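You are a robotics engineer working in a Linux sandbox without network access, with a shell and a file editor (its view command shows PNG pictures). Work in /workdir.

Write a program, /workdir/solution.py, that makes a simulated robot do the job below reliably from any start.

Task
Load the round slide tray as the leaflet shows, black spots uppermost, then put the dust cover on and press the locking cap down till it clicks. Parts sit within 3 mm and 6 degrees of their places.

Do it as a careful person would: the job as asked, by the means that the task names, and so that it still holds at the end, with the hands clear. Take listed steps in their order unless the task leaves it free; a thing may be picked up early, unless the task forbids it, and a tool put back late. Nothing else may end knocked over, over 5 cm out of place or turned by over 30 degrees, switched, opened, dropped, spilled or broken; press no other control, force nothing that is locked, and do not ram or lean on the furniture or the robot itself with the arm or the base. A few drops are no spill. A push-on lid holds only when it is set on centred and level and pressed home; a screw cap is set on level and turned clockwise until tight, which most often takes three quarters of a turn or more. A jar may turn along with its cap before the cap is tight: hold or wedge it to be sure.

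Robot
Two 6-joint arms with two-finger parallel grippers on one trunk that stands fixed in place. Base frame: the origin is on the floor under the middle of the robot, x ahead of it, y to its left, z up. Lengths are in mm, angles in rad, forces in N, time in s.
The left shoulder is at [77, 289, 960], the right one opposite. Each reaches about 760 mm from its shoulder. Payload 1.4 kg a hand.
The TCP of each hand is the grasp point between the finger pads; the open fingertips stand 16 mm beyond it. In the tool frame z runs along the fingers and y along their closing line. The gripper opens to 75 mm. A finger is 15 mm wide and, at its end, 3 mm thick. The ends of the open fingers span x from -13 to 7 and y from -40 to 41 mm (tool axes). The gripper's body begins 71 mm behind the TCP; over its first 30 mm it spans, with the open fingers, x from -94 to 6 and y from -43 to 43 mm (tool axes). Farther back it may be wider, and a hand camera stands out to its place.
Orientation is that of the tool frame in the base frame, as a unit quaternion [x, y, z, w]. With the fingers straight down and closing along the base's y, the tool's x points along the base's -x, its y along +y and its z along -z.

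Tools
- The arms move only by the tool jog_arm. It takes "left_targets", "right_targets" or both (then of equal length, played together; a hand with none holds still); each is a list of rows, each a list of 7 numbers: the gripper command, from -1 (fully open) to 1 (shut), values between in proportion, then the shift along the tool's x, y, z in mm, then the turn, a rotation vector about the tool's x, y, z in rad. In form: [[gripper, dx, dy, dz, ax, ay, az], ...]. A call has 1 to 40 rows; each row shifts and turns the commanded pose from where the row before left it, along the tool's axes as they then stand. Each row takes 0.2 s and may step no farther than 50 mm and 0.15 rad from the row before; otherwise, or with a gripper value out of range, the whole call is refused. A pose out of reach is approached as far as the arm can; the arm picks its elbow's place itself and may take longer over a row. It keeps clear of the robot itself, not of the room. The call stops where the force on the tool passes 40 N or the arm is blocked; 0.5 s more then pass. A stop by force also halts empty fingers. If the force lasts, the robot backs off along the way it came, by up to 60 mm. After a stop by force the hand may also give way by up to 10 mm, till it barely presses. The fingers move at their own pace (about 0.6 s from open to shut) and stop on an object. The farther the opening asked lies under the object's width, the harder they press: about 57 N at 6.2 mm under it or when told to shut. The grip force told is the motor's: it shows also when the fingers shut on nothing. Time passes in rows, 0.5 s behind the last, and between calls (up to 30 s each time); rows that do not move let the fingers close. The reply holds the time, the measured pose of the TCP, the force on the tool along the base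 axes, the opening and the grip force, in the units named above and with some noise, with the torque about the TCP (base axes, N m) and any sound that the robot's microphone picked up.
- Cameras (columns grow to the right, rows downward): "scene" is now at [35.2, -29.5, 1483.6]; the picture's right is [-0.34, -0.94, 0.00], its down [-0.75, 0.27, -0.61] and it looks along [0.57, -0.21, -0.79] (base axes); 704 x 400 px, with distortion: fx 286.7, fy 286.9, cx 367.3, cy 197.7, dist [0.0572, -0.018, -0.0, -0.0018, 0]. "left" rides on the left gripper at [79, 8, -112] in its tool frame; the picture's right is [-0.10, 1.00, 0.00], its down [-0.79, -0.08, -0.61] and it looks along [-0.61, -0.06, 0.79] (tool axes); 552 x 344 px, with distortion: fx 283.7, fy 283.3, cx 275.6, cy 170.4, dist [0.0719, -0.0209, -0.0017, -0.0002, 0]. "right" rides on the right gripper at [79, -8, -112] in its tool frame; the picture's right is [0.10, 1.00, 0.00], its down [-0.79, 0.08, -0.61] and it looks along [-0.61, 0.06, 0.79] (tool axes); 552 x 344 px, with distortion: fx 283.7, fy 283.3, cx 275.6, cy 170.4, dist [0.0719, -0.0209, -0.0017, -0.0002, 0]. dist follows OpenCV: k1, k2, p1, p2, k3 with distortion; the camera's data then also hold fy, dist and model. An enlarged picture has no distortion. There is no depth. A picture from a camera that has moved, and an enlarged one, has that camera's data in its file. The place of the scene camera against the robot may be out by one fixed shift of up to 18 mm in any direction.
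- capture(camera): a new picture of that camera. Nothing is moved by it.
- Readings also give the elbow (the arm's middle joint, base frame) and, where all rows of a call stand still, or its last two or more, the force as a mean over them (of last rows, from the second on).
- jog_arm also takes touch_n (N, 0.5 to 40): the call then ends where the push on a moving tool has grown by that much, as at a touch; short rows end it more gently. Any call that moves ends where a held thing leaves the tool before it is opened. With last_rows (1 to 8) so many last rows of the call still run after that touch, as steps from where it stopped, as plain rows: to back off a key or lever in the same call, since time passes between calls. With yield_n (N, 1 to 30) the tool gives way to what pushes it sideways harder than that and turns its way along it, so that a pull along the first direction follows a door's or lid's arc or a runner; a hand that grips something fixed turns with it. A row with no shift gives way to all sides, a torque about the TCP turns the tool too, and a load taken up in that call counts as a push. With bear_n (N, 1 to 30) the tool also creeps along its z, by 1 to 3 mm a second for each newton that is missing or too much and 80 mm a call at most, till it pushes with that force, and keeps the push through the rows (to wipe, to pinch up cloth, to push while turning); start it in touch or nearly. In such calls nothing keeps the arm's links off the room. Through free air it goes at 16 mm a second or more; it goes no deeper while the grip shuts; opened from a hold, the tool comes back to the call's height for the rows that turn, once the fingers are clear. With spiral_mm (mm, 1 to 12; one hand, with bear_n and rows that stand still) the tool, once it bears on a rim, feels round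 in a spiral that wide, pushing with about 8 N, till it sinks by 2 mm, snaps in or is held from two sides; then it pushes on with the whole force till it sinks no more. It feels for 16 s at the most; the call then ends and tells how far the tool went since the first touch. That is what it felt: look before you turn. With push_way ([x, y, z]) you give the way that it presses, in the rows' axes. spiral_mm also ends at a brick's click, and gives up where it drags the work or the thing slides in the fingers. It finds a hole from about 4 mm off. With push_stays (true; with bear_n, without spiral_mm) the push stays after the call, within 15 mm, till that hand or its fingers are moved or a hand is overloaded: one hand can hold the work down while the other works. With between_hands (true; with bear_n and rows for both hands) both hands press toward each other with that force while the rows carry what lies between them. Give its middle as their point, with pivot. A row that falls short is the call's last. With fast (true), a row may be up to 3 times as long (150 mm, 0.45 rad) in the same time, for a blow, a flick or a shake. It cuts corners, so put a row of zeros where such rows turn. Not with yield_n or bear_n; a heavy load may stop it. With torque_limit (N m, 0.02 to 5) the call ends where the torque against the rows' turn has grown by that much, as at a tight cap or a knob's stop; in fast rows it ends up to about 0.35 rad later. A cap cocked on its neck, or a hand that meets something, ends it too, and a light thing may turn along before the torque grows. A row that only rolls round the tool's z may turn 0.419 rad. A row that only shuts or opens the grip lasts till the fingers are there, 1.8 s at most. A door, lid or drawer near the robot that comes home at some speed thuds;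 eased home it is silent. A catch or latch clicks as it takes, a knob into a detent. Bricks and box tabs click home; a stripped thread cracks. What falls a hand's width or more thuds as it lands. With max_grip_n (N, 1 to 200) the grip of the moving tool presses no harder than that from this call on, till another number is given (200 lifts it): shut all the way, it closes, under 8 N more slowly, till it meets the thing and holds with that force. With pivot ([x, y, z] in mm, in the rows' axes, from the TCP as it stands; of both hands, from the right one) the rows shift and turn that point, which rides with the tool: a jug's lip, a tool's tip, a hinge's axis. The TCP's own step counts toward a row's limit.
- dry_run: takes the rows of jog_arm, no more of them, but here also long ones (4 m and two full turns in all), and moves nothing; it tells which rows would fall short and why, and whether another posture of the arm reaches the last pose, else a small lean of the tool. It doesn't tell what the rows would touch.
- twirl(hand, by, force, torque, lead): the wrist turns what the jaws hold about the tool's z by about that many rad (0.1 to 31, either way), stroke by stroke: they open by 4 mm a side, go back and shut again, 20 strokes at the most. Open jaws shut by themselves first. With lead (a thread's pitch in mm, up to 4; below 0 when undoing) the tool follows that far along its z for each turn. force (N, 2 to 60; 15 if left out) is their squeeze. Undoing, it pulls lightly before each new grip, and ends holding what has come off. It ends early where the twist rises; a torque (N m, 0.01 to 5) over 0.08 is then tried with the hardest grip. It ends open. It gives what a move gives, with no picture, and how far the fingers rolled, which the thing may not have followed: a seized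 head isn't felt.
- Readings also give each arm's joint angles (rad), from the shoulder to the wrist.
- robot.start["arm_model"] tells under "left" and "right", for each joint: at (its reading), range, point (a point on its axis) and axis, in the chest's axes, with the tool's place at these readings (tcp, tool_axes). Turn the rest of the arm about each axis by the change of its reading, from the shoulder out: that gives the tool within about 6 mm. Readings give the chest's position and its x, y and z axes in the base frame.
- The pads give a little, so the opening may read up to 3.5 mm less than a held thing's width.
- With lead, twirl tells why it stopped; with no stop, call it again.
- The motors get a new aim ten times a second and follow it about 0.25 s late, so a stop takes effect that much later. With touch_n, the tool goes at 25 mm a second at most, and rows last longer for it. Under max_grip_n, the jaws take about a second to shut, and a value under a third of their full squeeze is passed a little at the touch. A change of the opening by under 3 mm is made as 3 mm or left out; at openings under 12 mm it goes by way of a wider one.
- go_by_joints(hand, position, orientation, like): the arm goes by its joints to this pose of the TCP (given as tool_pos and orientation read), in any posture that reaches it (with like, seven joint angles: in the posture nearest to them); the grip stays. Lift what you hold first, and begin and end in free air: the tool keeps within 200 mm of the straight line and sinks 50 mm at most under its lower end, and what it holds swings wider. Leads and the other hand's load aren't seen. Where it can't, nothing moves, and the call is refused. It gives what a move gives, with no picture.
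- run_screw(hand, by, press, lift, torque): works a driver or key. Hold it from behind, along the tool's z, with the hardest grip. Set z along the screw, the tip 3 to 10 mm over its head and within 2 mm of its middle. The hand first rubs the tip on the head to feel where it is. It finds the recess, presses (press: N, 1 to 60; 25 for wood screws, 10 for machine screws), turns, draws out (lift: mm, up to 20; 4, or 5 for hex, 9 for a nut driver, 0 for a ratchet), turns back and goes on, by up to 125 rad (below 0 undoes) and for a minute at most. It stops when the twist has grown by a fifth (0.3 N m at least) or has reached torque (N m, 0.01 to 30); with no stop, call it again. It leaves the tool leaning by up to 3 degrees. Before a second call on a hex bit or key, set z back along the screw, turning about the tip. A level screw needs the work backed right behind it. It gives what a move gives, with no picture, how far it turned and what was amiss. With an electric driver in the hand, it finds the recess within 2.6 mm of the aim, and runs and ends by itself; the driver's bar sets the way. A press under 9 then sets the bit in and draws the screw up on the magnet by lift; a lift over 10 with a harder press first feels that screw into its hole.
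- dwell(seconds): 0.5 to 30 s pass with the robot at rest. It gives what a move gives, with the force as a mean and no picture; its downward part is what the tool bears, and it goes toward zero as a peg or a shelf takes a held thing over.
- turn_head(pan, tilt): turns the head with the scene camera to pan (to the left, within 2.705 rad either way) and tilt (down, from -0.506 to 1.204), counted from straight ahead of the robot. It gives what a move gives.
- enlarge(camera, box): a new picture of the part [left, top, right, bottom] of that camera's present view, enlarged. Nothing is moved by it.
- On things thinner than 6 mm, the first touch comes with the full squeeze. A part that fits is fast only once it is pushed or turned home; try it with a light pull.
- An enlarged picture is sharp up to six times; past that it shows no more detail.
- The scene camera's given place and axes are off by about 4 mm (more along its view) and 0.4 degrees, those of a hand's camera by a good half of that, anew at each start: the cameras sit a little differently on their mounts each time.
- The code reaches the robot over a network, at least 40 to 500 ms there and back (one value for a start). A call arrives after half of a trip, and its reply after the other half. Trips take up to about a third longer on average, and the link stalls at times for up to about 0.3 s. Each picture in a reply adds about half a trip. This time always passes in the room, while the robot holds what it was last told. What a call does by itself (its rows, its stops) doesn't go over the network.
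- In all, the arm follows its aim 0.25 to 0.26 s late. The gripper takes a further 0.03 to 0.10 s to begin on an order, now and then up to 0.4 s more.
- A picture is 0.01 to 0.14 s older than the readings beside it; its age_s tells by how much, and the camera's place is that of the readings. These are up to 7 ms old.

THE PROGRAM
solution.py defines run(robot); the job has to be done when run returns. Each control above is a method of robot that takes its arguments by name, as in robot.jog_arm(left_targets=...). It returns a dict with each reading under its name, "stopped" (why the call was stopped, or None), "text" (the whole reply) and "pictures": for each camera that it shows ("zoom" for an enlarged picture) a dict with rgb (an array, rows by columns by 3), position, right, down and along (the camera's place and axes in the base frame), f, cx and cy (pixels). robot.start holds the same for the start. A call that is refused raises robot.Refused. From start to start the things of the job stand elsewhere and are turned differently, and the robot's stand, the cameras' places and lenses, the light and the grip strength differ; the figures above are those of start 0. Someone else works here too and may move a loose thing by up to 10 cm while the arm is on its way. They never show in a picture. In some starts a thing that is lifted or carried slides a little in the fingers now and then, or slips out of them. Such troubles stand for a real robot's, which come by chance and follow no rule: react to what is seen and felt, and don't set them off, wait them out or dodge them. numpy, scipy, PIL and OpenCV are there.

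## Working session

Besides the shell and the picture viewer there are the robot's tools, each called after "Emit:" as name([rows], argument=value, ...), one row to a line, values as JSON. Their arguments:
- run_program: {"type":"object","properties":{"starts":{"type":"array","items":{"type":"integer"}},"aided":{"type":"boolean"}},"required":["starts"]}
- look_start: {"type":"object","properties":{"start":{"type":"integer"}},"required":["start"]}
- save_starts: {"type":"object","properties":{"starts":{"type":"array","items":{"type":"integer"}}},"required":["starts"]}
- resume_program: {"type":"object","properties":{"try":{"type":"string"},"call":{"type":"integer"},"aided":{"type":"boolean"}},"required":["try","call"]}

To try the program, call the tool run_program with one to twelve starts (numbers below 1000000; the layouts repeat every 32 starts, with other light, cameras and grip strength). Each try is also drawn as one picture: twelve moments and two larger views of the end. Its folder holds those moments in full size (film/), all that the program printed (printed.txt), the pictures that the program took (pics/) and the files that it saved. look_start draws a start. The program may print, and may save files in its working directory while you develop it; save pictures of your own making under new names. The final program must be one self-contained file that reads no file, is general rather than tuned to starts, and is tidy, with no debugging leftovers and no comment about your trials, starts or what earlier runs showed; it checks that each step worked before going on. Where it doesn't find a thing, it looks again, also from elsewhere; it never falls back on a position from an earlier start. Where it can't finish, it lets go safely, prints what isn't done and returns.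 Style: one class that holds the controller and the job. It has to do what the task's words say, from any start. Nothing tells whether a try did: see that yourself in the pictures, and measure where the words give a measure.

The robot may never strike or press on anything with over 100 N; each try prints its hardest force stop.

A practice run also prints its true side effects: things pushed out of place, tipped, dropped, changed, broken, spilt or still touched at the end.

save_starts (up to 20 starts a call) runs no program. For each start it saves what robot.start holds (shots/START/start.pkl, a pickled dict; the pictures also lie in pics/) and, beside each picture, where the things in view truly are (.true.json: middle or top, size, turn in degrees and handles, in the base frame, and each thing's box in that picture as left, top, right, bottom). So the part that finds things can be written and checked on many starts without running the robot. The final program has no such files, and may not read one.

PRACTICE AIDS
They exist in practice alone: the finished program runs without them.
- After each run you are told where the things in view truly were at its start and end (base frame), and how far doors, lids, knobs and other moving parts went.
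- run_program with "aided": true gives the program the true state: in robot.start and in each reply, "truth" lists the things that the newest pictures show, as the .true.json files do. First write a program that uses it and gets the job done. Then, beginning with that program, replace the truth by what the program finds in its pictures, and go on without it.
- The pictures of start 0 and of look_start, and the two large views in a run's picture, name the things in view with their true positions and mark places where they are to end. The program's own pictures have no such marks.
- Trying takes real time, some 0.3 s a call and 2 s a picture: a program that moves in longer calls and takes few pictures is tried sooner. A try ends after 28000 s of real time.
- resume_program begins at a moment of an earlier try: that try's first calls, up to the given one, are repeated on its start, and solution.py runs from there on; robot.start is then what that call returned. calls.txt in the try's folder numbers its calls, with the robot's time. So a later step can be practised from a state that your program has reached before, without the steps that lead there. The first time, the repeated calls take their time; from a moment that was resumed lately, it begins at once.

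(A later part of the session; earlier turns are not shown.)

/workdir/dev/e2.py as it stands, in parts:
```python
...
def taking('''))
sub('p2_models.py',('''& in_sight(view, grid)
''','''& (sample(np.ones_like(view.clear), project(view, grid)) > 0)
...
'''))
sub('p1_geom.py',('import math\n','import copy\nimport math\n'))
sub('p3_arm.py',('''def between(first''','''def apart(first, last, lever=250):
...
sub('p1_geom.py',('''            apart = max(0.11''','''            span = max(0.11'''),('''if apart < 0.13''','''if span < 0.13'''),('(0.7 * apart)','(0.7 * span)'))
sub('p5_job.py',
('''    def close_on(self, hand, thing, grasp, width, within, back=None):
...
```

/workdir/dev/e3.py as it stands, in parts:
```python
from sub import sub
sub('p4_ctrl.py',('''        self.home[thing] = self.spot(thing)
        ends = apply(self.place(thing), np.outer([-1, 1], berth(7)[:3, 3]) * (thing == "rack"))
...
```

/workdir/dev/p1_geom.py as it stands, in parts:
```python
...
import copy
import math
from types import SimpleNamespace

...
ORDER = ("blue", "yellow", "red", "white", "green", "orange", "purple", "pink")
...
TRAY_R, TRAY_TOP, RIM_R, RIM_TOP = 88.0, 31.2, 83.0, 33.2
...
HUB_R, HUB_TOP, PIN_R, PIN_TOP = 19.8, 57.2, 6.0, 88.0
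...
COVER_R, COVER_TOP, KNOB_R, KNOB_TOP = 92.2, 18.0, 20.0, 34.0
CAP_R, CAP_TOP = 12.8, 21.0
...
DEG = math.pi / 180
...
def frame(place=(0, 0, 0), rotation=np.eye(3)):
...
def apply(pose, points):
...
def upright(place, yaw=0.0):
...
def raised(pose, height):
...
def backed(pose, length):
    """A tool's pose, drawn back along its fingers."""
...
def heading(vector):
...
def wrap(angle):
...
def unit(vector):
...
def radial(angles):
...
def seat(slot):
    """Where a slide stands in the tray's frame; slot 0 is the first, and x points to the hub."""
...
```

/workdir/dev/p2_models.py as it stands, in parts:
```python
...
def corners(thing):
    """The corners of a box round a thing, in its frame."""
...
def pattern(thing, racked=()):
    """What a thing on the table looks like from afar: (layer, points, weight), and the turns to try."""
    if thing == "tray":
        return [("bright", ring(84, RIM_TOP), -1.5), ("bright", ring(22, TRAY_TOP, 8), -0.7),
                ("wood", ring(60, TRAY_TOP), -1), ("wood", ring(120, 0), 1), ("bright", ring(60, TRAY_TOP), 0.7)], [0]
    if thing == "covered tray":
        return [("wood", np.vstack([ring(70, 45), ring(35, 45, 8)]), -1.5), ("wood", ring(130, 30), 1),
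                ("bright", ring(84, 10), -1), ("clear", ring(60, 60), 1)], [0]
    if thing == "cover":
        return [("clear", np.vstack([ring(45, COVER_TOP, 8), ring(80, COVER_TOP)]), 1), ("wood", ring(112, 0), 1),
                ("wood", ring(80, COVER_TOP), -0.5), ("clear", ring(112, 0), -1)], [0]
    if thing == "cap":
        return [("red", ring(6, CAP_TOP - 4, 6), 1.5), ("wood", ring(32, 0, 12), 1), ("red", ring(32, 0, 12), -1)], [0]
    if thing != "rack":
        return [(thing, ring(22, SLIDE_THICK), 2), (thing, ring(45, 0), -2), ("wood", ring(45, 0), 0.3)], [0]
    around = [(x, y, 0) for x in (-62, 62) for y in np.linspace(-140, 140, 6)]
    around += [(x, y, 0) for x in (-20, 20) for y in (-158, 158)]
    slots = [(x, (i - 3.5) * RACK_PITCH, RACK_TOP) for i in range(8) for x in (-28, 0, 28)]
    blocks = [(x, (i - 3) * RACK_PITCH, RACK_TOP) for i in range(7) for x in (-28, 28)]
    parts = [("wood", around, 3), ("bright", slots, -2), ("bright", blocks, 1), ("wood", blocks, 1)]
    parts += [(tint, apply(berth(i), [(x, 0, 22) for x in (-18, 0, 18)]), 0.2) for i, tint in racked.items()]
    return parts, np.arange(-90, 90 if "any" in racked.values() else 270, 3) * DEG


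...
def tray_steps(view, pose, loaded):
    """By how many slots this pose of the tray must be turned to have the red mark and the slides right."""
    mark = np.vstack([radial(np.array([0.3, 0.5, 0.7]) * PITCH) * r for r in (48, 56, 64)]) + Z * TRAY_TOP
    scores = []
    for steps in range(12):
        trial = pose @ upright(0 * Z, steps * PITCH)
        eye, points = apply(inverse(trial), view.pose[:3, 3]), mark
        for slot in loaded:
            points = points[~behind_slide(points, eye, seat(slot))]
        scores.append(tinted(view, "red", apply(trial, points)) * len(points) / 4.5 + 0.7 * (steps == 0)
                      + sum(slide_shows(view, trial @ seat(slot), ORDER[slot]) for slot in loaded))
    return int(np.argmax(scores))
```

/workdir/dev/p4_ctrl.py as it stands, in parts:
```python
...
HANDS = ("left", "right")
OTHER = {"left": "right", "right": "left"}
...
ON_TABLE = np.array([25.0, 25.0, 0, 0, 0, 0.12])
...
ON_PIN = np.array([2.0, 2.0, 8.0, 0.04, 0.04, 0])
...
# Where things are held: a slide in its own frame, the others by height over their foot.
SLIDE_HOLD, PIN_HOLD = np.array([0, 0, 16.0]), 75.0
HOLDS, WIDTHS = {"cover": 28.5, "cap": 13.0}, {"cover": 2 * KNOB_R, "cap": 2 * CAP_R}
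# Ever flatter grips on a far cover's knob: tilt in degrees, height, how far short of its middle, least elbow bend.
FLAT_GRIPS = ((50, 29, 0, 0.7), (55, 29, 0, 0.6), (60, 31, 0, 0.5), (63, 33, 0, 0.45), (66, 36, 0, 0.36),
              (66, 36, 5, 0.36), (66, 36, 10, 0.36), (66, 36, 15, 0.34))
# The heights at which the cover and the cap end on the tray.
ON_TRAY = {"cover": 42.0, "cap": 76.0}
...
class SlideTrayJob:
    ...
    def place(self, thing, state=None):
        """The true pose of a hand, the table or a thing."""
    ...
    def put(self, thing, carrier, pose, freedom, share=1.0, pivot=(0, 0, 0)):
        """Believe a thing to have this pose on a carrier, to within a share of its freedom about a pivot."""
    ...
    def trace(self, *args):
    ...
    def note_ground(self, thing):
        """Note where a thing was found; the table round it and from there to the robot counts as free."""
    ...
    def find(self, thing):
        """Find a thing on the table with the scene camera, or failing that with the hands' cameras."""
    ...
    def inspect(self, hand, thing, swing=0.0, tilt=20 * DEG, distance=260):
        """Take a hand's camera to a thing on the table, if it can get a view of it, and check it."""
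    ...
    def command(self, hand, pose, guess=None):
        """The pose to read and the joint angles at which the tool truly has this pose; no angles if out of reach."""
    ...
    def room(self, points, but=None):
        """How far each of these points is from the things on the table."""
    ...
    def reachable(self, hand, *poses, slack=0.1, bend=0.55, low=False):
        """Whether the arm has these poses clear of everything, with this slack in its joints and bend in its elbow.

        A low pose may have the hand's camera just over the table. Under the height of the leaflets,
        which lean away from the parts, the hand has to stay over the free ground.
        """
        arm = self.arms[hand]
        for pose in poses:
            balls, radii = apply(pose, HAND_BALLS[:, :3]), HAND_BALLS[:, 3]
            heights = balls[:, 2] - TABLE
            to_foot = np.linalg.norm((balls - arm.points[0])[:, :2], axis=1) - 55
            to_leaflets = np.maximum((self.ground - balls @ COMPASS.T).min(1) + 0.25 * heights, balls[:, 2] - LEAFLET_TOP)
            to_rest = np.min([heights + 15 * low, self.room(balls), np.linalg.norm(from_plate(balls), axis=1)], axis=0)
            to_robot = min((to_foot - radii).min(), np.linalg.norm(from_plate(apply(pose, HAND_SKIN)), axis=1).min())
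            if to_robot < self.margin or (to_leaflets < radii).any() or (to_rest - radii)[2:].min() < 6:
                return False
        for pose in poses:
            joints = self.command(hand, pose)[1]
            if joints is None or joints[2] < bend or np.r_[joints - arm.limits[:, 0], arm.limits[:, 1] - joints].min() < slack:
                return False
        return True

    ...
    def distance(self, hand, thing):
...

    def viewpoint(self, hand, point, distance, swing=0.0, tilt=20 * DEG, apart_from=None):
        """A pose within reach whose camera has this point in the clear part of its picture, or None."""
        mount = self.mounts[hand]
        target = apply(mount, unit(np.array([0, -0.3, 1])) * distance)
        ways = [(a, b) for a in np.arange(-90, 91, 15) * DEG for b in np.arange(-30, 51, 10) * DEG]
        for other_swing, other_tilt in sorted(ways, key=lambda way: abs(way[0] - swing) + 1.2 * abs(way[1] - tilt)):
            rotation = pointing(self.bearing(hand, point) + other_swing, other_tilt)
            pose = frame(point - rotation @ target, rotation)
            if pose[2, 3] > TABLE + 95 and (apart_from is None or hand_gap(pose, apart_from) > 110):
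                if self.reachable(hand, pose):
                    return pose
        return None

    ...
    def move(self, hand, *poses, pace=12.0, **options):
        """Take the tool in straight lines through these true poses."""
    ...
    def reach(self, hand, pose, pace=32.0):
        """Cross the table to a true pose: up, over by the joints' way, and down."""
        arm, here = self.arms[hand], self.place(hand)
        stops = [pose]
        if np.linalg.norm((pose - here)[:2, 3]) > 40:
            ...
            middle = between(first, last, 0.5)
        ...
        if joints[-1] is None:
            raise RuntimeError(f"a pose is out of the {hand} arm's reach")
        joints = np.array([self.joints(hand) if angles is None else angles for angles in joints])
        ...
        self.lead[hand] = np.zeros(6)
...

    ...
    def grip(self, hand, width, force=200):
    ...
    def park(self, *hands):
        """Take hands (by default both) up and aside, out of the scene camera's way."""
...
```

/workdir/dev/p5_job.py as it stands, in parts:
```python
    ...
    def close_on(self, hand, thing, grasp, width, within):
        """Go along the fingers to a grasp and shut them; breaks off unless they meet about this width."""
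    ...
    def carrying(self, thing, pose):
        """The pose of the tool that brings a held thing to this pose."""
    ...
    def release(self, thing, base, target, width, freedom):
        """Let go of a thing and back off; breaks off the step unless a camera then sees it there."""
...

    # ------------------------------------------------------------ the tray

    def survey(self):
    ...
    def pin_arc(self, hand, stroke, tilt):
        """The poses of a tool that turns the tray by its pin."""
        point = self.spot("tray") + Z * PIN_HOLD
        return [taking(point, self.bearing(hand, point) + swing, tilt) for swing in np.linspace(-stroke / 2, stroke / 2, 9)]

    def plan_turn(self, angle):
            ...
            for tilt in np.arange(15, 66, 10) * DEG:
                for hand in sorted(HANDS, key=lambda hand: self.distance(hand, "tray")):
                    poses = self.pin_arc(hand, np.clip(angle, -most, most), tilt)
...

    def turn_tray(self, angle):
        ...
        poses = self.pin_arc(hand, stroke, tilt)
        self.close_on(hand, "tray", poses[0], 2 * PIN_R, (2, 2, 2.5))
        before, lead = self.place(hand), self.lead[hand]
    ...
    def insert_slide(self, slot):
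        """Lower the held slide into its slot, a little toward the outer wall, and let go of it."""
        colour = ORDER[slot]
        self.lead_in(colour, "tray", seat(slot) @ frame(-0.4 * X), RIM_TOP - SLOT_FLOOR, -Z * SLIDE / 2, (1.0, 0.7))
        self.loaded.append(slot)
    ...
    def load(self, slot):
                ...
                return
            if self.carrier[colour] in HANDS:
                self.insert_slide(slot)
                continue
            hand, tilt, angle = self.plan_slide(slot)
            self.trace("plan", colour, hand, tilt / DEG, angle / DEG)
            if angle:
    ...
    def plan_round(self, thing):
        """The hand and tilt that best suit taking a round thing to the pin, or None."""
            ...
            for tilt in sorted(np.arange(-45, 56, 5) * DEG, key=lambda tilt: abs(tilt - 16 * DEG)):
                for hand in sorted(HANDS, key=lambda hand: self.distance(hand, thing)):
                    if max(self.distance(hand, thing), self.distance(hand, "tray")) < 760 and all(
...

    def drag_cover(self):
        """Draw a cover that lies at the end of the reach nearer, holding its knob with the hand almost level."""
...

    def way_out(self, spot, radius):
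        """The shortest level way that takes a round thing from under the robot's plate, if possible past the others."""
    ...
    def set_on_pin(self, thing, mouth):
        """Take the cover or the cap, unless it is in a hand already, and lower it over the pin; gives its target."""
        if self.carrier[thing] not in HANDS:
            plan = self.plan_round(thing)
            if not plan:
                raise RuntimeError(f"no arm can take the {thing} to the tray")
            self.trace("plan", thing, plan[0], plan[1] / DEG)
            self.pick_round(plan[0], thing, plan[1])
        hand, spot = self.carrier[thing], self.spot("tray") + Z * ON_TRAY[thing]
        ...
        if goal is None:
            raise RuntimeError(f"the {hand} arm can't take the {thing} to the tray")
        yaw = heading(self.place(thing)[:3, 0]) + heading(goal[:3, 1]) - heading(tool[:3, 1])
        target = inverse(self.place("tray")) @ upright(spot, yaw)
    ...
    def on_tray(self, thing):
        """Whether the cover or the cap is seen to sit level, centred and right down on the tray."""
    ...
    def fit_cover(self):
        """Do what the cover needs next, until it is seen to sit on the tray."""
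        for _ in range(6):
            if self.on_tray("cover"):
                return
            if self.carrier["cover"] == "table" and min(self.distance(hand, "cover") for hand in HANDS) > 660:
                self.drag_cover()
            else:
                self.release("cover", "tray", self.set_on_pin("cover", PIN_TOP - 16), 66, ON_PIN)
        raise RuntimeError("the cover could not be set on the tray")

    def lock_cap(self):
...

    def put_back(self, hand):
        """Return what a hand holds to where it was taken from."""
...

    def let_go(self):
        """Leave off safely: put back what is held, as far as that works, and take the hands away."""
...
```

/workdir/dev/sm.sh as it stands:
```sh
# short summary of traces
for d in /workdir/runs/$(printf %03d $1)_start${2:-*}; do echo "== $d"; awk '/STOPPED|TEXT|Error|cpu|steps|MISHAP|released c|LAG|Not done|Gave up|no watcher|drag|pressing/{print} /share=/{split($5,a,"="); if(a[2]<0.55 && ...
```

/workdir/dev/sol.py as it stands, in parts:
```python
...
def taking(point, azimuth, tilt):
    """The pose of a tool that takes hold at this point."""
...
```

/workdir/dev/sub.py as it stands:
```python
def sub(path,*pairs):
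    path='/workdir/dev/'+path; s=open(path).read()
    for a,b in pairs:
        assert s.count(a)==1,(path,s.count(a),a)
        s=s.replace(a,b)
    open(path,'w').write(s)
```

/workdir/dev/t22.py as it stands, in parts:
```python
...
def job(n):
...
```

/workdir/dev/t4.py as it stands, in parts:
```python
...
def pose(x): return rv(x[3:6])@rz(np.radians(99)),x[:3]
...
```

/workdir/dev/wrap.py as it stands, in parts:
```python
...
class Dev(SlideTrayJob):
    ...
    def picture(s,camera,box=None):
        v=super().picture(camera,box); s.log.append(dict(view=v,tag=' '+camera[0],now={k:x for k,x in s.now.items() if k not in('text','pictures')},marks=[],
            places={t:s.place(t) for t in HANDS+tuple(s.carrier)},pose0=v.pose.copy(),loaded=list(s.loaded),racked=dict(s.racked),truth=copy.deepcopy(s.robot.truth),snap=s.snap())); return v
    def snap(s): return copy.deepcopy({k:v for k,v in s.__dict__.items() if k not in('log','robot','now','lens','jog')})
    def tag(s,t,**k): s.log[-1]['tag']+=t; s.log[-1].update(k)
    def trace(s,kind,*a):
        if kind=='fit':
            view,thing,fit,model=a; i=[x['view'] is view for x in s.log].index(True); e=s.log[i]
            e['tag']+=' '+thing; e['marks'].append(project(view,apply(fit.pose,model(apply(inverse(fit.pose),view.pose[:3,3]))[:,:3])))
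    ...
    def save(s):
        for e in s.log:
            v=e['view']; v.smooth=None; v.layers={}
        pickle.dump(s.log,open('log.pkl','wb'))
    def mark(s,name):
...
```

```bash
cd /workdir; ls -la runs/031_start*/ | grep -v snap | head -60; df -h . | tail -1; free -m; du -sh runs; for s in 5 6 12 13; do tail -2 runs/031_start$s/trace.txt; done; cd dev; sh sm.sh 31 15
```

```text
runs/031_start12/:
total 42672
drwxr-xr-x  4 agent agent    4096 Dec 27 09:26 .
drwxr-xr-x 69 agent agent    4096 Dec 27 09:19 ..
drwxr-xr-x  2 agent agent   20480 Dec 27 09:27 .link
drwxr-xr-x  2 agent agent    4096 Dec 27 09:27 pics
-rw-r--r--  1 agent agent       0 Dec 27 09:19 printed.txt
-rw-r--r--  1 agent agent     111 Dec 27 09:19 solution.py
-rw-r--r--  1 agent agent   13968 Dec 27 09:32 trace.txt

runs/031_start13/:
total 54856
drwxr-xr-x  4 agent agent    4096 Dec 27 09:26 .
drwxr-xr-x 69 agent agent    4096 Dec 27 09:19 ..
drwxr-xr-x  2 agent agent   20480 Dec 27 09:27 .link
drwxr-xr-x  2 agent agent    4096 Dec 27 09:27 pics
-rw-r--r--  1 agent agent       0 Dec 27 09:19 printed.txt
-rw-r--r--  1 agent agent     111 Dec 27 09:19 solution.py
-rw-r--r--  1 agent agent   21164 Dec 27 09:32 trace.txt

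runs/031_start15/:
total 103752
drwxr-xr-x  4 agent agent     4096 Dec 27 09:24 .
drwxr-xr-x 69 agent agent     4096 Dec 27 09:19 ..
-rw-r--r--  1 agent agent     3639 Jan  1  1970 calls.txt
drwxr-xr-x  2 agent agent     4096 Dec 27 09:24 film
-rw-r--r--  1 agent agent  1712920 Jan  1  1970 film.png
-rw-r--r--  1 agent agent 60844509 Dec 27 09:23 log.pkl
drwxr-xr-x  2 agent agent     4096 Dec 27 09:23 pics
-rw-r--r--  1 agent agent        0 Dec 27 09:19 printed.txt
-rw-r--r--  1 agent agent      111 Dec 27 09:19 solution.py
-rw-r--r--  1 agent agent     9285 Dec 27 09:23 trace.txt

runs/031_start2/:
total 177540
drwxr-xr-x  4 agent agent      4096 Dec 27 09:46 .
drwxr-xr-x 69 agent agent      4096 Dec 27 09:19 ..
-rw-r--r--  1 agent agent      7760 Jan  1  1970 calls.txt
drwxr-xr-x  2 agent agent      4096 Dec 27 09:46 film
-rw-r--r--  1 agent agent   1681816 Jan  1  1970 film.png
-rw-r--r--  1 agent agent 105243348 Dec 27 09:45 log.pkl
drwxr-xr-x  2 agent agent     12288 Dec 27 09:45 pics
-rw-r--r--  1 agent agent         0 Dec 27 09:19 printed.txt
-rw-r--r--  1 agent agent       111 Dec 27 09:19 solution.py
-rw-r--r--  1 agent agent     19820 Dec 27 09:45 trace.txt

runs/031_start5/:
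total 48760
drwxr-xr-x  4 agent agent    4096 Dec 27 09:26 .
drwxr-xr-x 69 agent agent    4096 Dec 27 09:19 ..
drwxr-xr-x  2 agent agent   20480 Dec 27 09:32 .link
drwxr-xr-x  2 agent agent    4096 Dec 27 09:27 pics
-rw-r--r--  1 agent agent       0 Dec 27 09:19 printed.txt
-rw-r--r--  1 agent agent     111 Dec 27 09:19 solution.py
-rw-r--r--  1 agent agent   14887 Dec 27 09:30 trace.txt

runs/031_start6/:
total 60944
drwxr-xr-x  4 agent agent    4096 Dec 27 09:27 .
drwxr-xr-x 69 agent agent    4096 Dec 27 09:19 ..
/dev/vda        252G  6.9G   75G   9% /
               total        used        free      shared  buff/cache   available
Mem:            3984         353        3410          13         444        3631
Swap:              0           0           0
5.5G	runs
    settle 5 [1.9 2.2 1. ] [-0.3  0.   0.1]
    settle 0 [-1.3 -0.6 -3.7] [-0.1  0.4 -0.1]
[296] t=463.1 find cover
#89 scene cover n=91 share=0.96 [-7.3  6.6  0.3] [-0.   0.1 -1.9]
#75 right tray n=95 share=0.81 [-1.9  1.9 -0.4] [0.  0.  0.4]
#75 right purple n=51 share=0.94 [-0.8  0.2 -0.9] [ 0.1 -0.1 -0. ]
    settle 0 [-1.8 -1.5 -2.3] [ 0.2  0.2 -0.2]
#80 left tray n=263 share=0.91 [-0.4  0.2  0. ] [0.  0.  0.1]
== /workdir/runs/031_start15
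[105] t=163.6 entered [1.2 1.2 9.6]
[160] t=251.1 steps 3
[160] t=251.1 MISHAP the white slide did not go into its place
[164] t=254.5 MISHAP GAVE UP a pose is out of the left arm's reach
Gave up: a pose is out of the left arm's reach.
#54 left white n=14 share=0.40 [-0.5 -0.5  2.4] [-0.1  1.9  0.1]
#56 left white n=18 share=0.51 [0.7 0.2 5.9] [0.1 3.4 0.2]
Not done: loading the white slide, loading the green slide, loading the orange slide, loading the purple slide, loading the pink slide, putting the cover on, locking the 
cpu 13.129167089000001 clock 293.1 calls 190 pics 61
```

```bash
cd /workdir/dev; python3 - <<'E'
from sub import sub
sub('wrap.py',("v=super().picture(camera,box); s.log.append(dict(view=v,","v=super().picture(camera,box); v.n=len(s.log); w=copy.copy(v); w.smooth=None; w.layers={}; s.log.append(dict(view=w,"),
("i=[x['view'] is view for x in s.log].index(True); e=s.log[i]","i=view.n; e=s.log[i]; e['view'].pose=view.pose"),
("""        for e in s.log:
            v=e['view']; v.smooth=None; v.layers={}
""",""),
("'robot','now','lens','jog')})","'robot','now','lens','jog')})"))
E
rm -rf ../runs/031_start{5,6,12,13}; sed -n '/plan white left 55.0 0.0/,$p' ../runs/031_start15/trace.txt | grep -v settle | cut -c1-150 | head -40; python3 show.py 31_15 "[43,44,45,46,47,48]" 3 1
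```

```text
(no output)
```

View /workdir/pics/a.png

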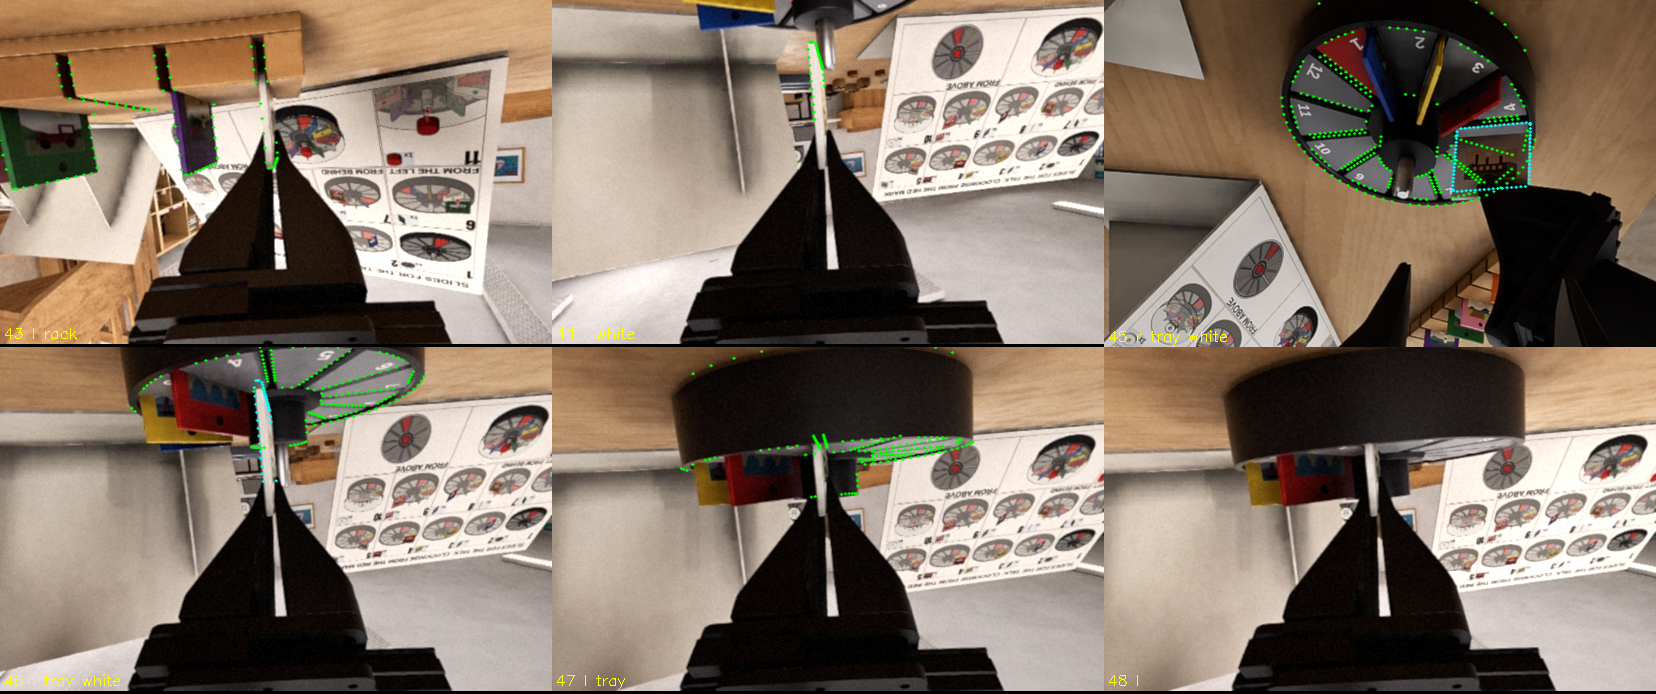

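```bash
cd /workdir/dev; cat > e4.py <<'E'
from sub import sub
sub('p2_models.py',('''    mark = np.vstack([radial''','''    if unit(view.pose[:3, 3] - apply(pose, Z * TRAY_TOP))[2] < 0.5:
        return 0
    mark = np.vstack([radial'''),
('''    """By how many slots this pose of the tray must be turned to have the red mark and the slides right."""''',
'''    """By how many slots this pose of the tray must be turned to suit the red mark and the slides, if seen from above."""'''))
sub('p4_ctrl.py',
('''# Ever flatter grips on a far cover's knob: tilt in degrees, height, how far short of its middle, least elbow bend.
FLAT_GRIPS = ((50, 29, 0, 0.7), (55, 29, 0, 0.6), (60, 31, 0, 0.5), (63, 33, 0, 0.45), (66, 36, 0, 0.36),
              (66, 36, 5, 0.36), (66, 36, 10, 0.36), (66, 36, 15, 0.34))
''','''# Beyond this distance from an arm a thing is first drawn nearer, by the first of these grips that reaches it:
# tilt in degrees, height, how far short of its middle, least bend of the elbow.
FAR = 660.0
FLAT_GRIPS = {"cover": ((50, 29, 0, 0.7), (55, 29, 0, 0.6), (60, 31, 0, 0.5), (63, 33, 0, 0.45), (66, 36, 0, 0.36),
                        (66, 36, 5, 0.36), (66, 36, 10, 0.36), (66, 36, 15, 0.34)),
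              "cap": ((45, 13, 0, 0.6), (50, 13, 0, 0.5), (55, 15, 0, 0.45), (58, 18, 0, 0.4), (61, 22, 0, 0.34),
                      (61, 22, 4, 0.32)),
              "tray": ((50, 75, 0, 0.8), (60, 75, 0, 0.7), (70, 75, 0, 0.5), (75, 77, 0, 0.36))}
'''),
('''SLIDE_HOLD, PIN_HOLD = np.array([0, 0, 16.0]), 75.0
HOLDS, WIDTHS = {"cover": 28.5, "cap": 13.0}, {"cover": 2 * KNOB_R, "cap": 2 * CAP_R}
''','''SLIDE_HOLD, HOLDS = np.array([0, 0, 16.0]), {"cover": 28.5, "cap": 13.0, "tray": 75.0}
WIDTHS = {"cover": 2 * KNOB_R, "cap": 2 * CAP_R, "tray": 2 * PIN_R}
'''),
('''        for pose in poses:
            joints = self.command(hand, pose)[1]
            if joints is None or joints[2] < bend or np.r_[joints - arm.limits[:, 0], arm.limits[:, 1] - joints].min() < slack:
                return False
        return True
''','''        return all(self.in_range(hand, pose, slack, bend) for pose in poses)

    def in_range(self, hand, pose, slack, bend):
        joints, (low, high) = self.command(hand, pose)[1], self.arms[hand].limits.T
        return joints is not None and joints[2] >= bend and np.r_[joints - low, high - joints].min() >= slack
'''),
('''            raise RuntimeError(f"a pose is out of the {hand} arm's reach")''','''            raise InterruptedError(f"a pose is out of the {hand} arm's reach")'''),
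('''    def viewpoint(self''','''    def nearest(self, thing):
        return sorted(HANDS, key=lambda hand: self.distance(hand, thing))

    def viewpoint(self'''))
s=open('p5_job.py').read()
a=s.index('    def drag_cover'); b=s.index('    def way_out')
s=s[:a]+s[b:]
a=s.index('    def put_back'); b=s.index('    def let_go')
pb=s[a:b]; s=s[:a]+s[b:]
new='''    def plan_draw(self, hand, thing):
        """A flat grasp on a far thing, its width there, and a free way toward the arm; None if there is none."""
        spot, bearing = self.spot(thing), self.bearing(hand, self.spot(thing))
        ways = [-length * radial(np.array(bearing + swing * DEG))
                for length in (110, 80, 50) for swing in (0, 15, -15, 30, -30, 45, -45)]
        gap = corners(thing)[-1, 0] + (30 if thing == "cap" else 12)
        ways = [way for way in ways if self.room(spot + np.outer([0.6, 1], way), thing).min() > gap]
        for (tilt, hold, short, bend), swing in itertools.product(FLAT_GRIPS[thing], (0, 15, -15, 30, -30)):
            azimuth = bearing + swing * DEG
            grasp = taking(spot - short * radial(np.array(azimuth)) + Z * hold, azimuth, tilt * DEG)
            if self.reachable(hand, grasp, backed(grasp, 70), bend=bend, low=True):
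                for way in ways:
                    if self.reachable(hand, frame(way + 4 * Z) @ grasp, low=True):
                        return grasp, WIDTHS[thing] - short / 2, way
        return None

    def draw_near(self, thing):
        """If a thing on the table lies at the end of the reach, slide it nearer with the hand almost level."""
        for _ in range(3):
            hand = self.nearest(thing)[0]
            if self.carrier[thing] != "table" or self.distance(hand, thing) < FAR:
                return
            self.park(OTHER[hand])
            self.grip(hand, WIDTHS[thing] + 26)
            self.inspect(hand, thing, 0, 40 * DEG)
            plan = self.plan_draw(hand, thing)
            if plan is None:
                return
            grasp, width, way = plan
            self.trace("drag", hand, thing, math.acos(-grasp[2, 2]) / DEG, width, way)
            self.reach(hand, backed(grasp, 70))
            self.close_on(hand, thing, grasp, width, (6 if thing == "cover" else 2.5, 2, 2))
            self.astray.add(thing)
            self.move(hand, frame(way + 4 * Z) @ grasp, pace=6)
            self.move(hand, frame(way) @ grasp)
            self.grip(hand, WIDTHS[thing] + 26)
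            self.move(hand, frame(way + 60 * Z) @ grasp)
            self.find(thing)

'''
s=s.replace('    # ------------------------------------------------------------ the tray\n',pb+new+'    # ------------------------------------------------------------ the tray\n')
open('p5_job.py','w').write(s)
sub('p1_geom.py',('import math\n','import itertools\nimport math\n'))
sub('p5_job.py',
('Z * PIN_HOLD','Z * HOLDS["tray"]'),
('for hand in sorted(HANDS, key=lambda hand: self.distance(hand, "tray")):','for hand in self.nearest("tray"):'),
('for hand in sorted(HANDS, key=lambda hand: self.distance(hand, thing)):','for hand in self.nearest(thing):'),
('poses[0], 2 * PIN_R, (2','poses[0], WIDTHS["tray"], (2'),
('''            if self.carrier[colour] in HANDS:
                self.insert_slide(slot)
                continue
''','''            if self.carrier[colour] in HANDS:
                self.insert_slide(slot)
                continue
            self.draw_near("tray")
'''),
('''        """Lower the held slide into its slot, a little toward the outer wall, and let go of it."""
        colour = ORDER[slot]
''','''        """Lower the held slide into its slot, a little toward the outer wall; put it back if the slot faces away."""
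        colour = ORDER[slot]
        hand, goal = self.carrier[colour], self.carrying(colour, self.place("tray") @ seat(slot))
        swing = wrap(heading(goal[:3, 1]) - math.pi / 2 - self.bearing(hand, self.spot("tray")))
        if abs(swing) > 55 * DEG or not all(self.in_range(hand, raised(goal, rise), 0.03, 0.35) for rise in (0, 90)):
            return self.put_back(hand)
'''),
('''        if self.carrier[thing] not in HANDS:
            plan = self.plan_round(thing)
''','''        if self.carrier[thing] not in HANDS:
            if thing == "cover":
                self.draw_near("tray")
            self.draw_near(thing)
            plan = self.plan_round(thing)
'''),
('''            raise RuntimeError(f"the {hand} arm can't take the {thing} to the tray")
''','''            self.put_back(hand)
            raise InterruptedError(f"the {hand} arm can't take the {thing} to the tray")
'''),
('''        """Do what the cover needs next, until it is seen to sit on the tray."""
        for _ in range(6):
            if self.on_tray("cover"):
                return
            if self.carrier["cover"] == "table" and min(self.distance(hand, "cover") for hand in HANDS) > 660:
                self.drag_cover()
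            else:
                self.release("cover", "tray", self.set_on_pin("cover", PIN_TOP - 16), 66, ON_PIN)
        raise RuntimeError("the cover could not be set on the tray")
''','''        if not self.on_tray("cover"):
            self.release("cover", "tray", self.set_on_pin("cover", PIN_TOP - 16), 66, ON_PIN)
        if not self.on_tray("cover"):
            raise InterruptedError("the cover does not sit right")
'''),
('''            if thing == "cover":
                self.draw_near("tray")
''','''            self.draw_near("tray")
'''))
E
python3 e4.py; sh build.sh; cat > t32.py <<'E'
from t22 import *
np.set_printoptions(precision=0,suppress=True,linewidth=200)
for n in (0,6,1):
    j=job(n); p=j.plan_draw('right','cover'); print(n,math.acos(-p[0][2,2])/DEG,p[1:])
j=job(6)
j.put('cover','tray',j.place('tray')@frame(42*Z),ON_PIN)
for R in (670,700,720,735,745,755):
    j.put('cap','table',upright([60+R,-300,740]),ON_TABLE); j.note_ground('cap'); p=j.plan_draw('right','cap'); print('cap',R,p and (round(math.acos(-p[0][2,2])/DEG),p[1:]))
j=job(4)
for R in (670,700,720,735,745,755):
    j.put('tray','table',upright([60+R,-200,740]),ON_TABLE); j.note_ground('tray'); p=j.plan_draw('right','tray'); print('tray',round(j.distance('right','tray')),p and (round(math.acos(-p[0][2,2])/DEG),p[1:]))
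E
python3 t32.py; cp full.py ../solution.py
```

```text
0 66.0 (40.0, array([-110.,   -3.,   -0.]))
6 63.0 (40.0, array([-110.,    0.,   -0.]))
1 54.99999999999999 (40.0, array([-110.,   -4.,   -0.]))
cap 670 (45, (25.6, array([-110.,   -0.,   -0.])))
cap 700 (55, (25.6, array([-110.,   -0.,   -0.])))
cap 720 (58, (25.6, array([-110.,   -0.,   -0.])))
cap 735 (61, (23.6, array([-110.,   -0.,   -0.])))
cap 745 None
cap 755 None
tray 678 (60, (12.0, array([-102.,   40.,   -0.])))
tray 707 (60, (12.0, array([-109.,   13.,   -0.])))
tray 727 (70, (12.0, array([-109.,  -15.,   -0.])))
tray 742 (70, (12.0, array([-109.,  -15.,   -0.])))
tray 752 (70, (12.0, array([-109.,  -15.,   -0.])))
tray 762 (75, (12.0, array([-109.,  -14.,   -0.])))
```

Emit:
run_program(starts=[15,6,5,12,13,47])

```text
start 15: the program ran to its end; ended at 630 s after 432 calls; force stops 0; side effects: none; picture: runs/032_start15/film.png
truly, at the start (base frame, mm): round slide tray middle [430.0, -194.0, 784.0], turned -112.0 degrees; blue slide middle [519.0, 61.0, 771.0], turned -153.0 degrees; yellow slide middle [615.0, 111.0, 771.0], turned -153.0 degrees; red slide middle [455.0, 28.0, 771.0], turned -153.0 degrees; white slide middle [678.0, 144.0, 771.0], turned -153.0 degrees; green slide middle [583.0, 95.0, 771.0], turned -153.0 degrees; orange slide middle [487.0, 45.0, 771.0], turned -153.0 degrees; purple slide middle [646.0, 128.0, 771.0], turned -153.0 degrees; pink slide middle [551.0, 78.0, 771.0], turned -153.0 degrees; dust cover middle [184.0, -435.0, 757.0], turned -61.0 degrees; locking cap middle [249.0, -286.0, 750.0], turned 90.0 degrees; type leaflet middle [468.0, -503.0, 873.0], turned 45.0 degrees; slide sorter middle [567.0, 86.0, 751.0], turned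 -153.0 degrees
truly, at the end (base frame, mm): round slide tray middle [427.0, -194.0, 784.0], turned 66.0 degrees; blue slide middle [479.0, -217.0, 771.0], turned 66.0 degrees; yellow slide middle [460.0, -240.0, 771.0], turned 36.0 degrees; red slide middle [433.0, -251.0, 771.0], turned 6.0 degrees; white slide middle [404.0, -246.0, 771.0], turned -24.0 degrees; green slide middle [381.0, -228.0, 771.0], turned -54.0 degrees; orange slide middle [371.0, -200.0, 771.0], turned -84.0 degrees; purple slide middle [374.0, -171.0, 771.0], turned -114.0 degrees; pink slide middle [394.0, -149.0, 771.0], turned -144.0 degrees; dust cover middle [428.0, -194.0, 799.0], turned -13.0 degrees; locking cap middle [427.0, -194.0, 827.0], turned -169.0 degrees; type leaflet middle [471.0, -510.0, 873.0], turned 47.0 degrees

start 6: the program ran to its end; ended at 635 s after 408 calls; force stops 0; side effects: none; picture: runs/032_start6/film.png
truly, at the start (base frame, mm): round slide tray middle [620.0, -76.0, 784.0], turned -60.0 degrees; blue slide middle [453.0, 91.0, 771.0], turned -50.0 degrees; yellow slide middle [383.0, 174.0, 771.0], turned -50.0 degrees; red slide middle [499.0, 36.0, 771.0], turned -50.0 degrees; white slide middle [336.0, 229.0, 771.0], turned -50.0 degrees; green slide middle [406.0, 146.0, 771.0], turned -50.0 degrees; orange slide middle [476.0, 64.0, 771.0], turned -50.0 degrees; purple slide middle [360.0, 201.0, 771.0], turned -50.0 degrees; pink slide middle [429.0, 119.0, 771.0], turned -50.0 degrees; dust cover middle [795.0, -302.0, 757.0], turned 2.0 degrees; locking cap middle [538.0, -207.0, 750.0], turned -89.0 degrees; slide sorter middle [418.0, 133.0, 751.0], turned -50.0 degrees; slide leaflet middle [555.0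, 335.0, 873.0], turned -42.0 degrees
truly, at the end (base frame, mm): round slide tray middle [616.0, -72.0, 784.0], turned 100.0 degrees; blue slide middle [672.0, -62.0, 771.0], turned 100.0 degrees; yellow slide middle [670.0, -91.0, 771.0], turned 71.0 degrees; red slide middle [653.0, -116.0, 771.0], turned 40.0 degrees; white slide middle [627.0, -129.0, 771.0], turned 10.0 degrees; green slide middle [598.0, -126.0, 771.0], turned -19.0 degrees; orange slide middle [573.0, -109.0, 771.0], turned -49.0 degrees; purple slide middle [560.0, -82.0, 771.0], turned -79.0 degrees; pink slide middle [563.0, -53.0, 771.0], turned -109.0 degrees; dust cover middle [617.0, -72.0, 799.0], turned 24.0 degrees; locking cap middle [616.0, -72.0, 827.0], turned -78.0 degrees; blue ticket pad middle [136.0, 532.0, 758.0], turned -45.0 degrees; box leaflet middle [149.0, 750.0, 873.0], turned 135.0 degrees; ribbed board middle [14.0, 530.0, 747.0], turned -45.0 degrees

start 5: the program ran to its end; ended at 634 s after 395 calls; force stops 0; side effects: none; picture: runs/032_start5/film.png
truly, at the start (base frame, mm): round slide tray middle [493.0, -115.0, 784.0], turned -48.0 degrees; blue slide middle [516.0, 155.0, 771.0], turned -103.0 degrees; yellow slide middle [541.0, 260.0, 771.0], turned -103.0 degrees; red slide middle [499.0, 85.0, 771.0], turned -103.0 degrees; white slide middle [558.0, 330.0, 771.0], turned -103.0 degrees; green slide middle [533.0, 225.0, 771.0], turned -103.0 degrees; orange slide middle [508.0, 120.0, 771.0], turned -103.0 degrees; purple slide middle [550.0, 295.0, 771.0], turned -103.0 degrees; pink slide middle [525.0, 190.0, 771.0], turned -103.0 degrees; dust cover middle [495.0, -363.0, 757.0], turned 97.0 degrees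; locking cap middle [633.0, -343.0, 750.0], turned -44.0 degrees; black divider middle [444.0, 630.0, 756.0], turned -90.0 degrees; front cover middle [535.0, 630.0, 756.0], turned -90.0 degrees; yellow ticket pad middle [448.0, 800.0, 758.0], turned -90.0 degrees; ribbed board middle [535.0, 715.0, 747.0], turned -90.0 degrees; slide sorter middle [529.0, 207.0, 751.0], turned -103.0 degrees
truly, at the end (base frame, mm): round slide tray middle [490.0, -116.0, 784.0], turned 96.0 degrees; blue slide middle [546.0, -110.0, 771.0], turned 96.0 degrees; yellow slide middle [541.0, -139.0, 771.0], turned 66.0 degrees; red slide middle [523.0, -162.0, 771.0], turned 36.0 degrees; white slide middle [495.0, -172.0, 771.0], turned 6.0 degrees; green slide middle [467.0, -167.0, 771.0], turned -24.0 degrees; orange slide middle [443.0, -149.0, 771.0], turned -54.0 degrees; purple slide middle [434.0, -121.0, 771.0], turned -84.0 degrees; pink slide middle [438.0, -93.0, 771.0], turned -114.0 degrees; dust cover middle [490.0, -115.0, 799.0], turned 128.0 degrees; locking cap middle [490.0, -116.0, 827.0], turned -17.0 degrees; black divider middle [444.0, 630.0, 756.0], turned -90.0 degrees

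start 12: the program ran to its end; ended at 653 s after 389 calls; force stops 0; side effects: none; picture: runs/032_start12/film.png
truly, at the start (base frame, mm): round slide tray middle [525.0, -131.0, 784.0], turned -33.0 degrees; blue slide middle [587.0, 110.0, 771.0], turned -62.0 degrees; yellow slide middle [536.0, 205.0, 771.0], turned -62.0 degrees; red slide middle [621.0, 47.0, 771.0], turned -62.0 degrees; white slide middle [501.0, 269.0, 771.0], turned -62.0 degrees; green slide middle [553.0, 173.0, 771.0], turned -62.0 degrees; orange slide middle [604.0, 78.0, 771.0], turned -62.0 degrees; purple slide middle [518.0, 237.0, 771.0], turned -62.0 degrees; pink slide middle [570.0, 142.0, 771.0], turned -62.0 degrees; dust cover middle [492.0, -486.0, 757.0], turned 0.0 degrees; locking cap middle [439.0, -326.0, 750.0], turned 106.0 degrees; black divider middle [445.0, 630.0, 756.0], turned -90.0 degrees; front cover middle [535.0, 630.0, 756.0], turned -90.0 degrees; ribbed board middle [535.0, 715.0, 747.0], turned -90.0 degrees; yellow ticket pad middle [448.0, 800.0, 758.0], turned -90.0 degrees; slide sorter middle [561.0, 158.0, 751.0], turned -62.0 degrees
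truly, at the end (base frame, mm): round slide tray middle [523.0, -133.0, 784.0], turned 64.0 degrees; blue slide middle [575.0, -158.0, 771.0], turned 64.0 degrees; yellow slide middle [555.0, -180.0, 771.0], turned 34.0 degrees; red slide middle [528.0, -190.0, 771.0], turned 5.0 degrees; white slide middle [499.0, -184.0, 771.0], turned -26.0 degrees; green slide middle [477.0, -165.0, 771.0], turned -56.0 degrees; orange slide middle [466.0, -138.0, 771.0], turned -86.0 degrees; purple slide middle [472.0, -109.0, 771.0], turned -116.0 degrees; pink slide middle [491.0, -86.0, 771.0], turned -146.0 degrees; dust cover middle [524.0, -133.0, 799.0], turned 42.0 degrees; locking cap middle [523.0, -133.0, 827.0], turned 130.0 degrees; black divider middle [445.0, 630.0, 756.0], turned -90.0 degrees

start 13: the program ran to its end; ended at 729 s after 632 calls; force stops 0; side effects: none; picture: runs/032_start13/film.png
truly, at the start (base frame, mm): round slide tray middle [378.0, -191.0, 784.0], turned 61.0 degrees; blue slide middle [537.0, 69.0, 771.0], turned -75.0 degrees; yellow slide middle [508.0, 173.0, 771.0], turned -75.0 degrees; red slide middle [556.0, 0.0, 771.0], turned -75.0 degrees; white slide middle [489.0, 243.0, 771.0], turned -75.0 degrees; green slide middle [518.0, 139.0, 771.0], turned -75.0 degrees; orange slide middle [547.0, 34.0, 771.0], turned -75.0 degrees; purple slide middle [499.0, 208.0, 771.0], turned -75.0 degrees; pink slide middle [527.0, 104.0, 771.0], turned -75.0 degrees; dust cover middle [478.0, -460.0, 757.0], turned -100.0 degrees; locking cap middle [564.0, -172.0, 750.0], turned 158.0 degrees; black divider middle [395.0, 580.0, 756.0], turned -90.0 degrees; front cover middle [485.0, 580.0, 756.0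], turned -90.0 degrees; ribbed board middle [485.0, 665.0, 747.0], turned -90.0 degrees; yellow ticket pad middle [398.0, 750.0, 758.0], turned -90.0 degrees; blue ticket pad middle [572.0, 580.0, 758.0], turned -90.0 degrees
truly, at the end (base frame, mm): round slide tray middle [374.0, -188.0, 784.0], turned -30.0 degrees; blue slide middle [346.0, -237.0, 771.0], turned -30.0 degrees; yellow slide middle [325.0, -217.0, 771.0], turned -60.0 degrees; red slide middle [556.0, -1.0, 771.0], turned -74.0 degrees; white slide middle [489.0, 242.0, 771.0], turned -75.0 degrees; green slide middle [518.0, 138.0, 771.0], turned -75.0 degrees; orange slide middle [547.0, 33.0, 771.0], turned -75.0 degrees; purple slide middle [499.0, 207.0, 771.0], turned -75.0 degrees; pink slide middle [528.0, 103.0, 771.0], turned -75.0 degrees; dust cover middle [478.0, -460.0, 757.0], turned -100.0 degrees; locking cap middle [564.0, -172.0, 750.0], turned 158.0 degrees; slide sorter middle [523.0, 120.0, 751.0], turned -75.0 degrees; slide leaflet middle [742.0, 124.0, 873.0], turned -86.0 degrees

start 47: the program ran to its end; ended at 693 s after 399 calls; force stops 0; side effects: none; picture: runs/032_start47/film.png
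truly, at the start (base frame, mm): round slide tray middle [430.0, -194.0, 784.0], turned -112.0 degrees; blue slide middle [519.0, 61.0, 771.0], turned -153.0 degrees; yellow slide middle [615.0, 111.0, 771.0], turned -153.0 degrees; red slide middle [455.0, 28.0, 771.0], turned -153.0 degrees; white slide middle [678.0, 144.0, 771.0], turned -153.0 degrees; green slide middle [583.0, 95.0, 771.0], turned -153.0 degrees; orange slide middle [487.0, 45.0, 771.0], turned -153.0 degrees; purple slide middle [646.0, 128.0, 771.0], turned -153.0 degrees; pink slide middle [551.0, 78.0, 771.0], turned -153.0 degrees; dust cover middle [184.0, -435.0, 757.0], turned -61.0 degrees; locking cap middle [249.0, -286.0, 750.0], turned 90.0 degrees; slide sorter middle [567.0, 86.0, 751.0], turned -153.0 degrees; type leaflet middle [468.0, -503.0, 873.0], turned 45.0 degrees
truly, at the end (base frame, mm): round slide tray middle [414.0, -186.0, 784.0], turned -28.0 degrees; blue slide middle [388.0, -237.0, 771.0], turned -28.0 degrees; yellow slide middle [366.0, -217.0, 771.0], turned -57.0 degrees; red slide middle [357.0, -189.0, 771.0], turned -87.0 degrees; white slide middle [676.0, 146.0, 771.0], turned -152.0 degrees; green slide middle [582.0, 95.0, 771.0], turned -152.0 degrees; orange slide middle [487.0, 45.0, 771.0], turned -152.0 degrees; purple slide middle [646.0, 128.0, 771.0], turned -152.0 degrees; pink slide middle [550.0, 78.0, 771.0], turned -152.0 degrees; dust cover middle [184.0, -435.0, 757.0], turned -61.0 degrees; locking cap middle [249.0, -286.0, 750.0], turned 90.0 degrees; type leaflet middle [468.0, -503.0, 873.0], turned 45.0 degrees
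```

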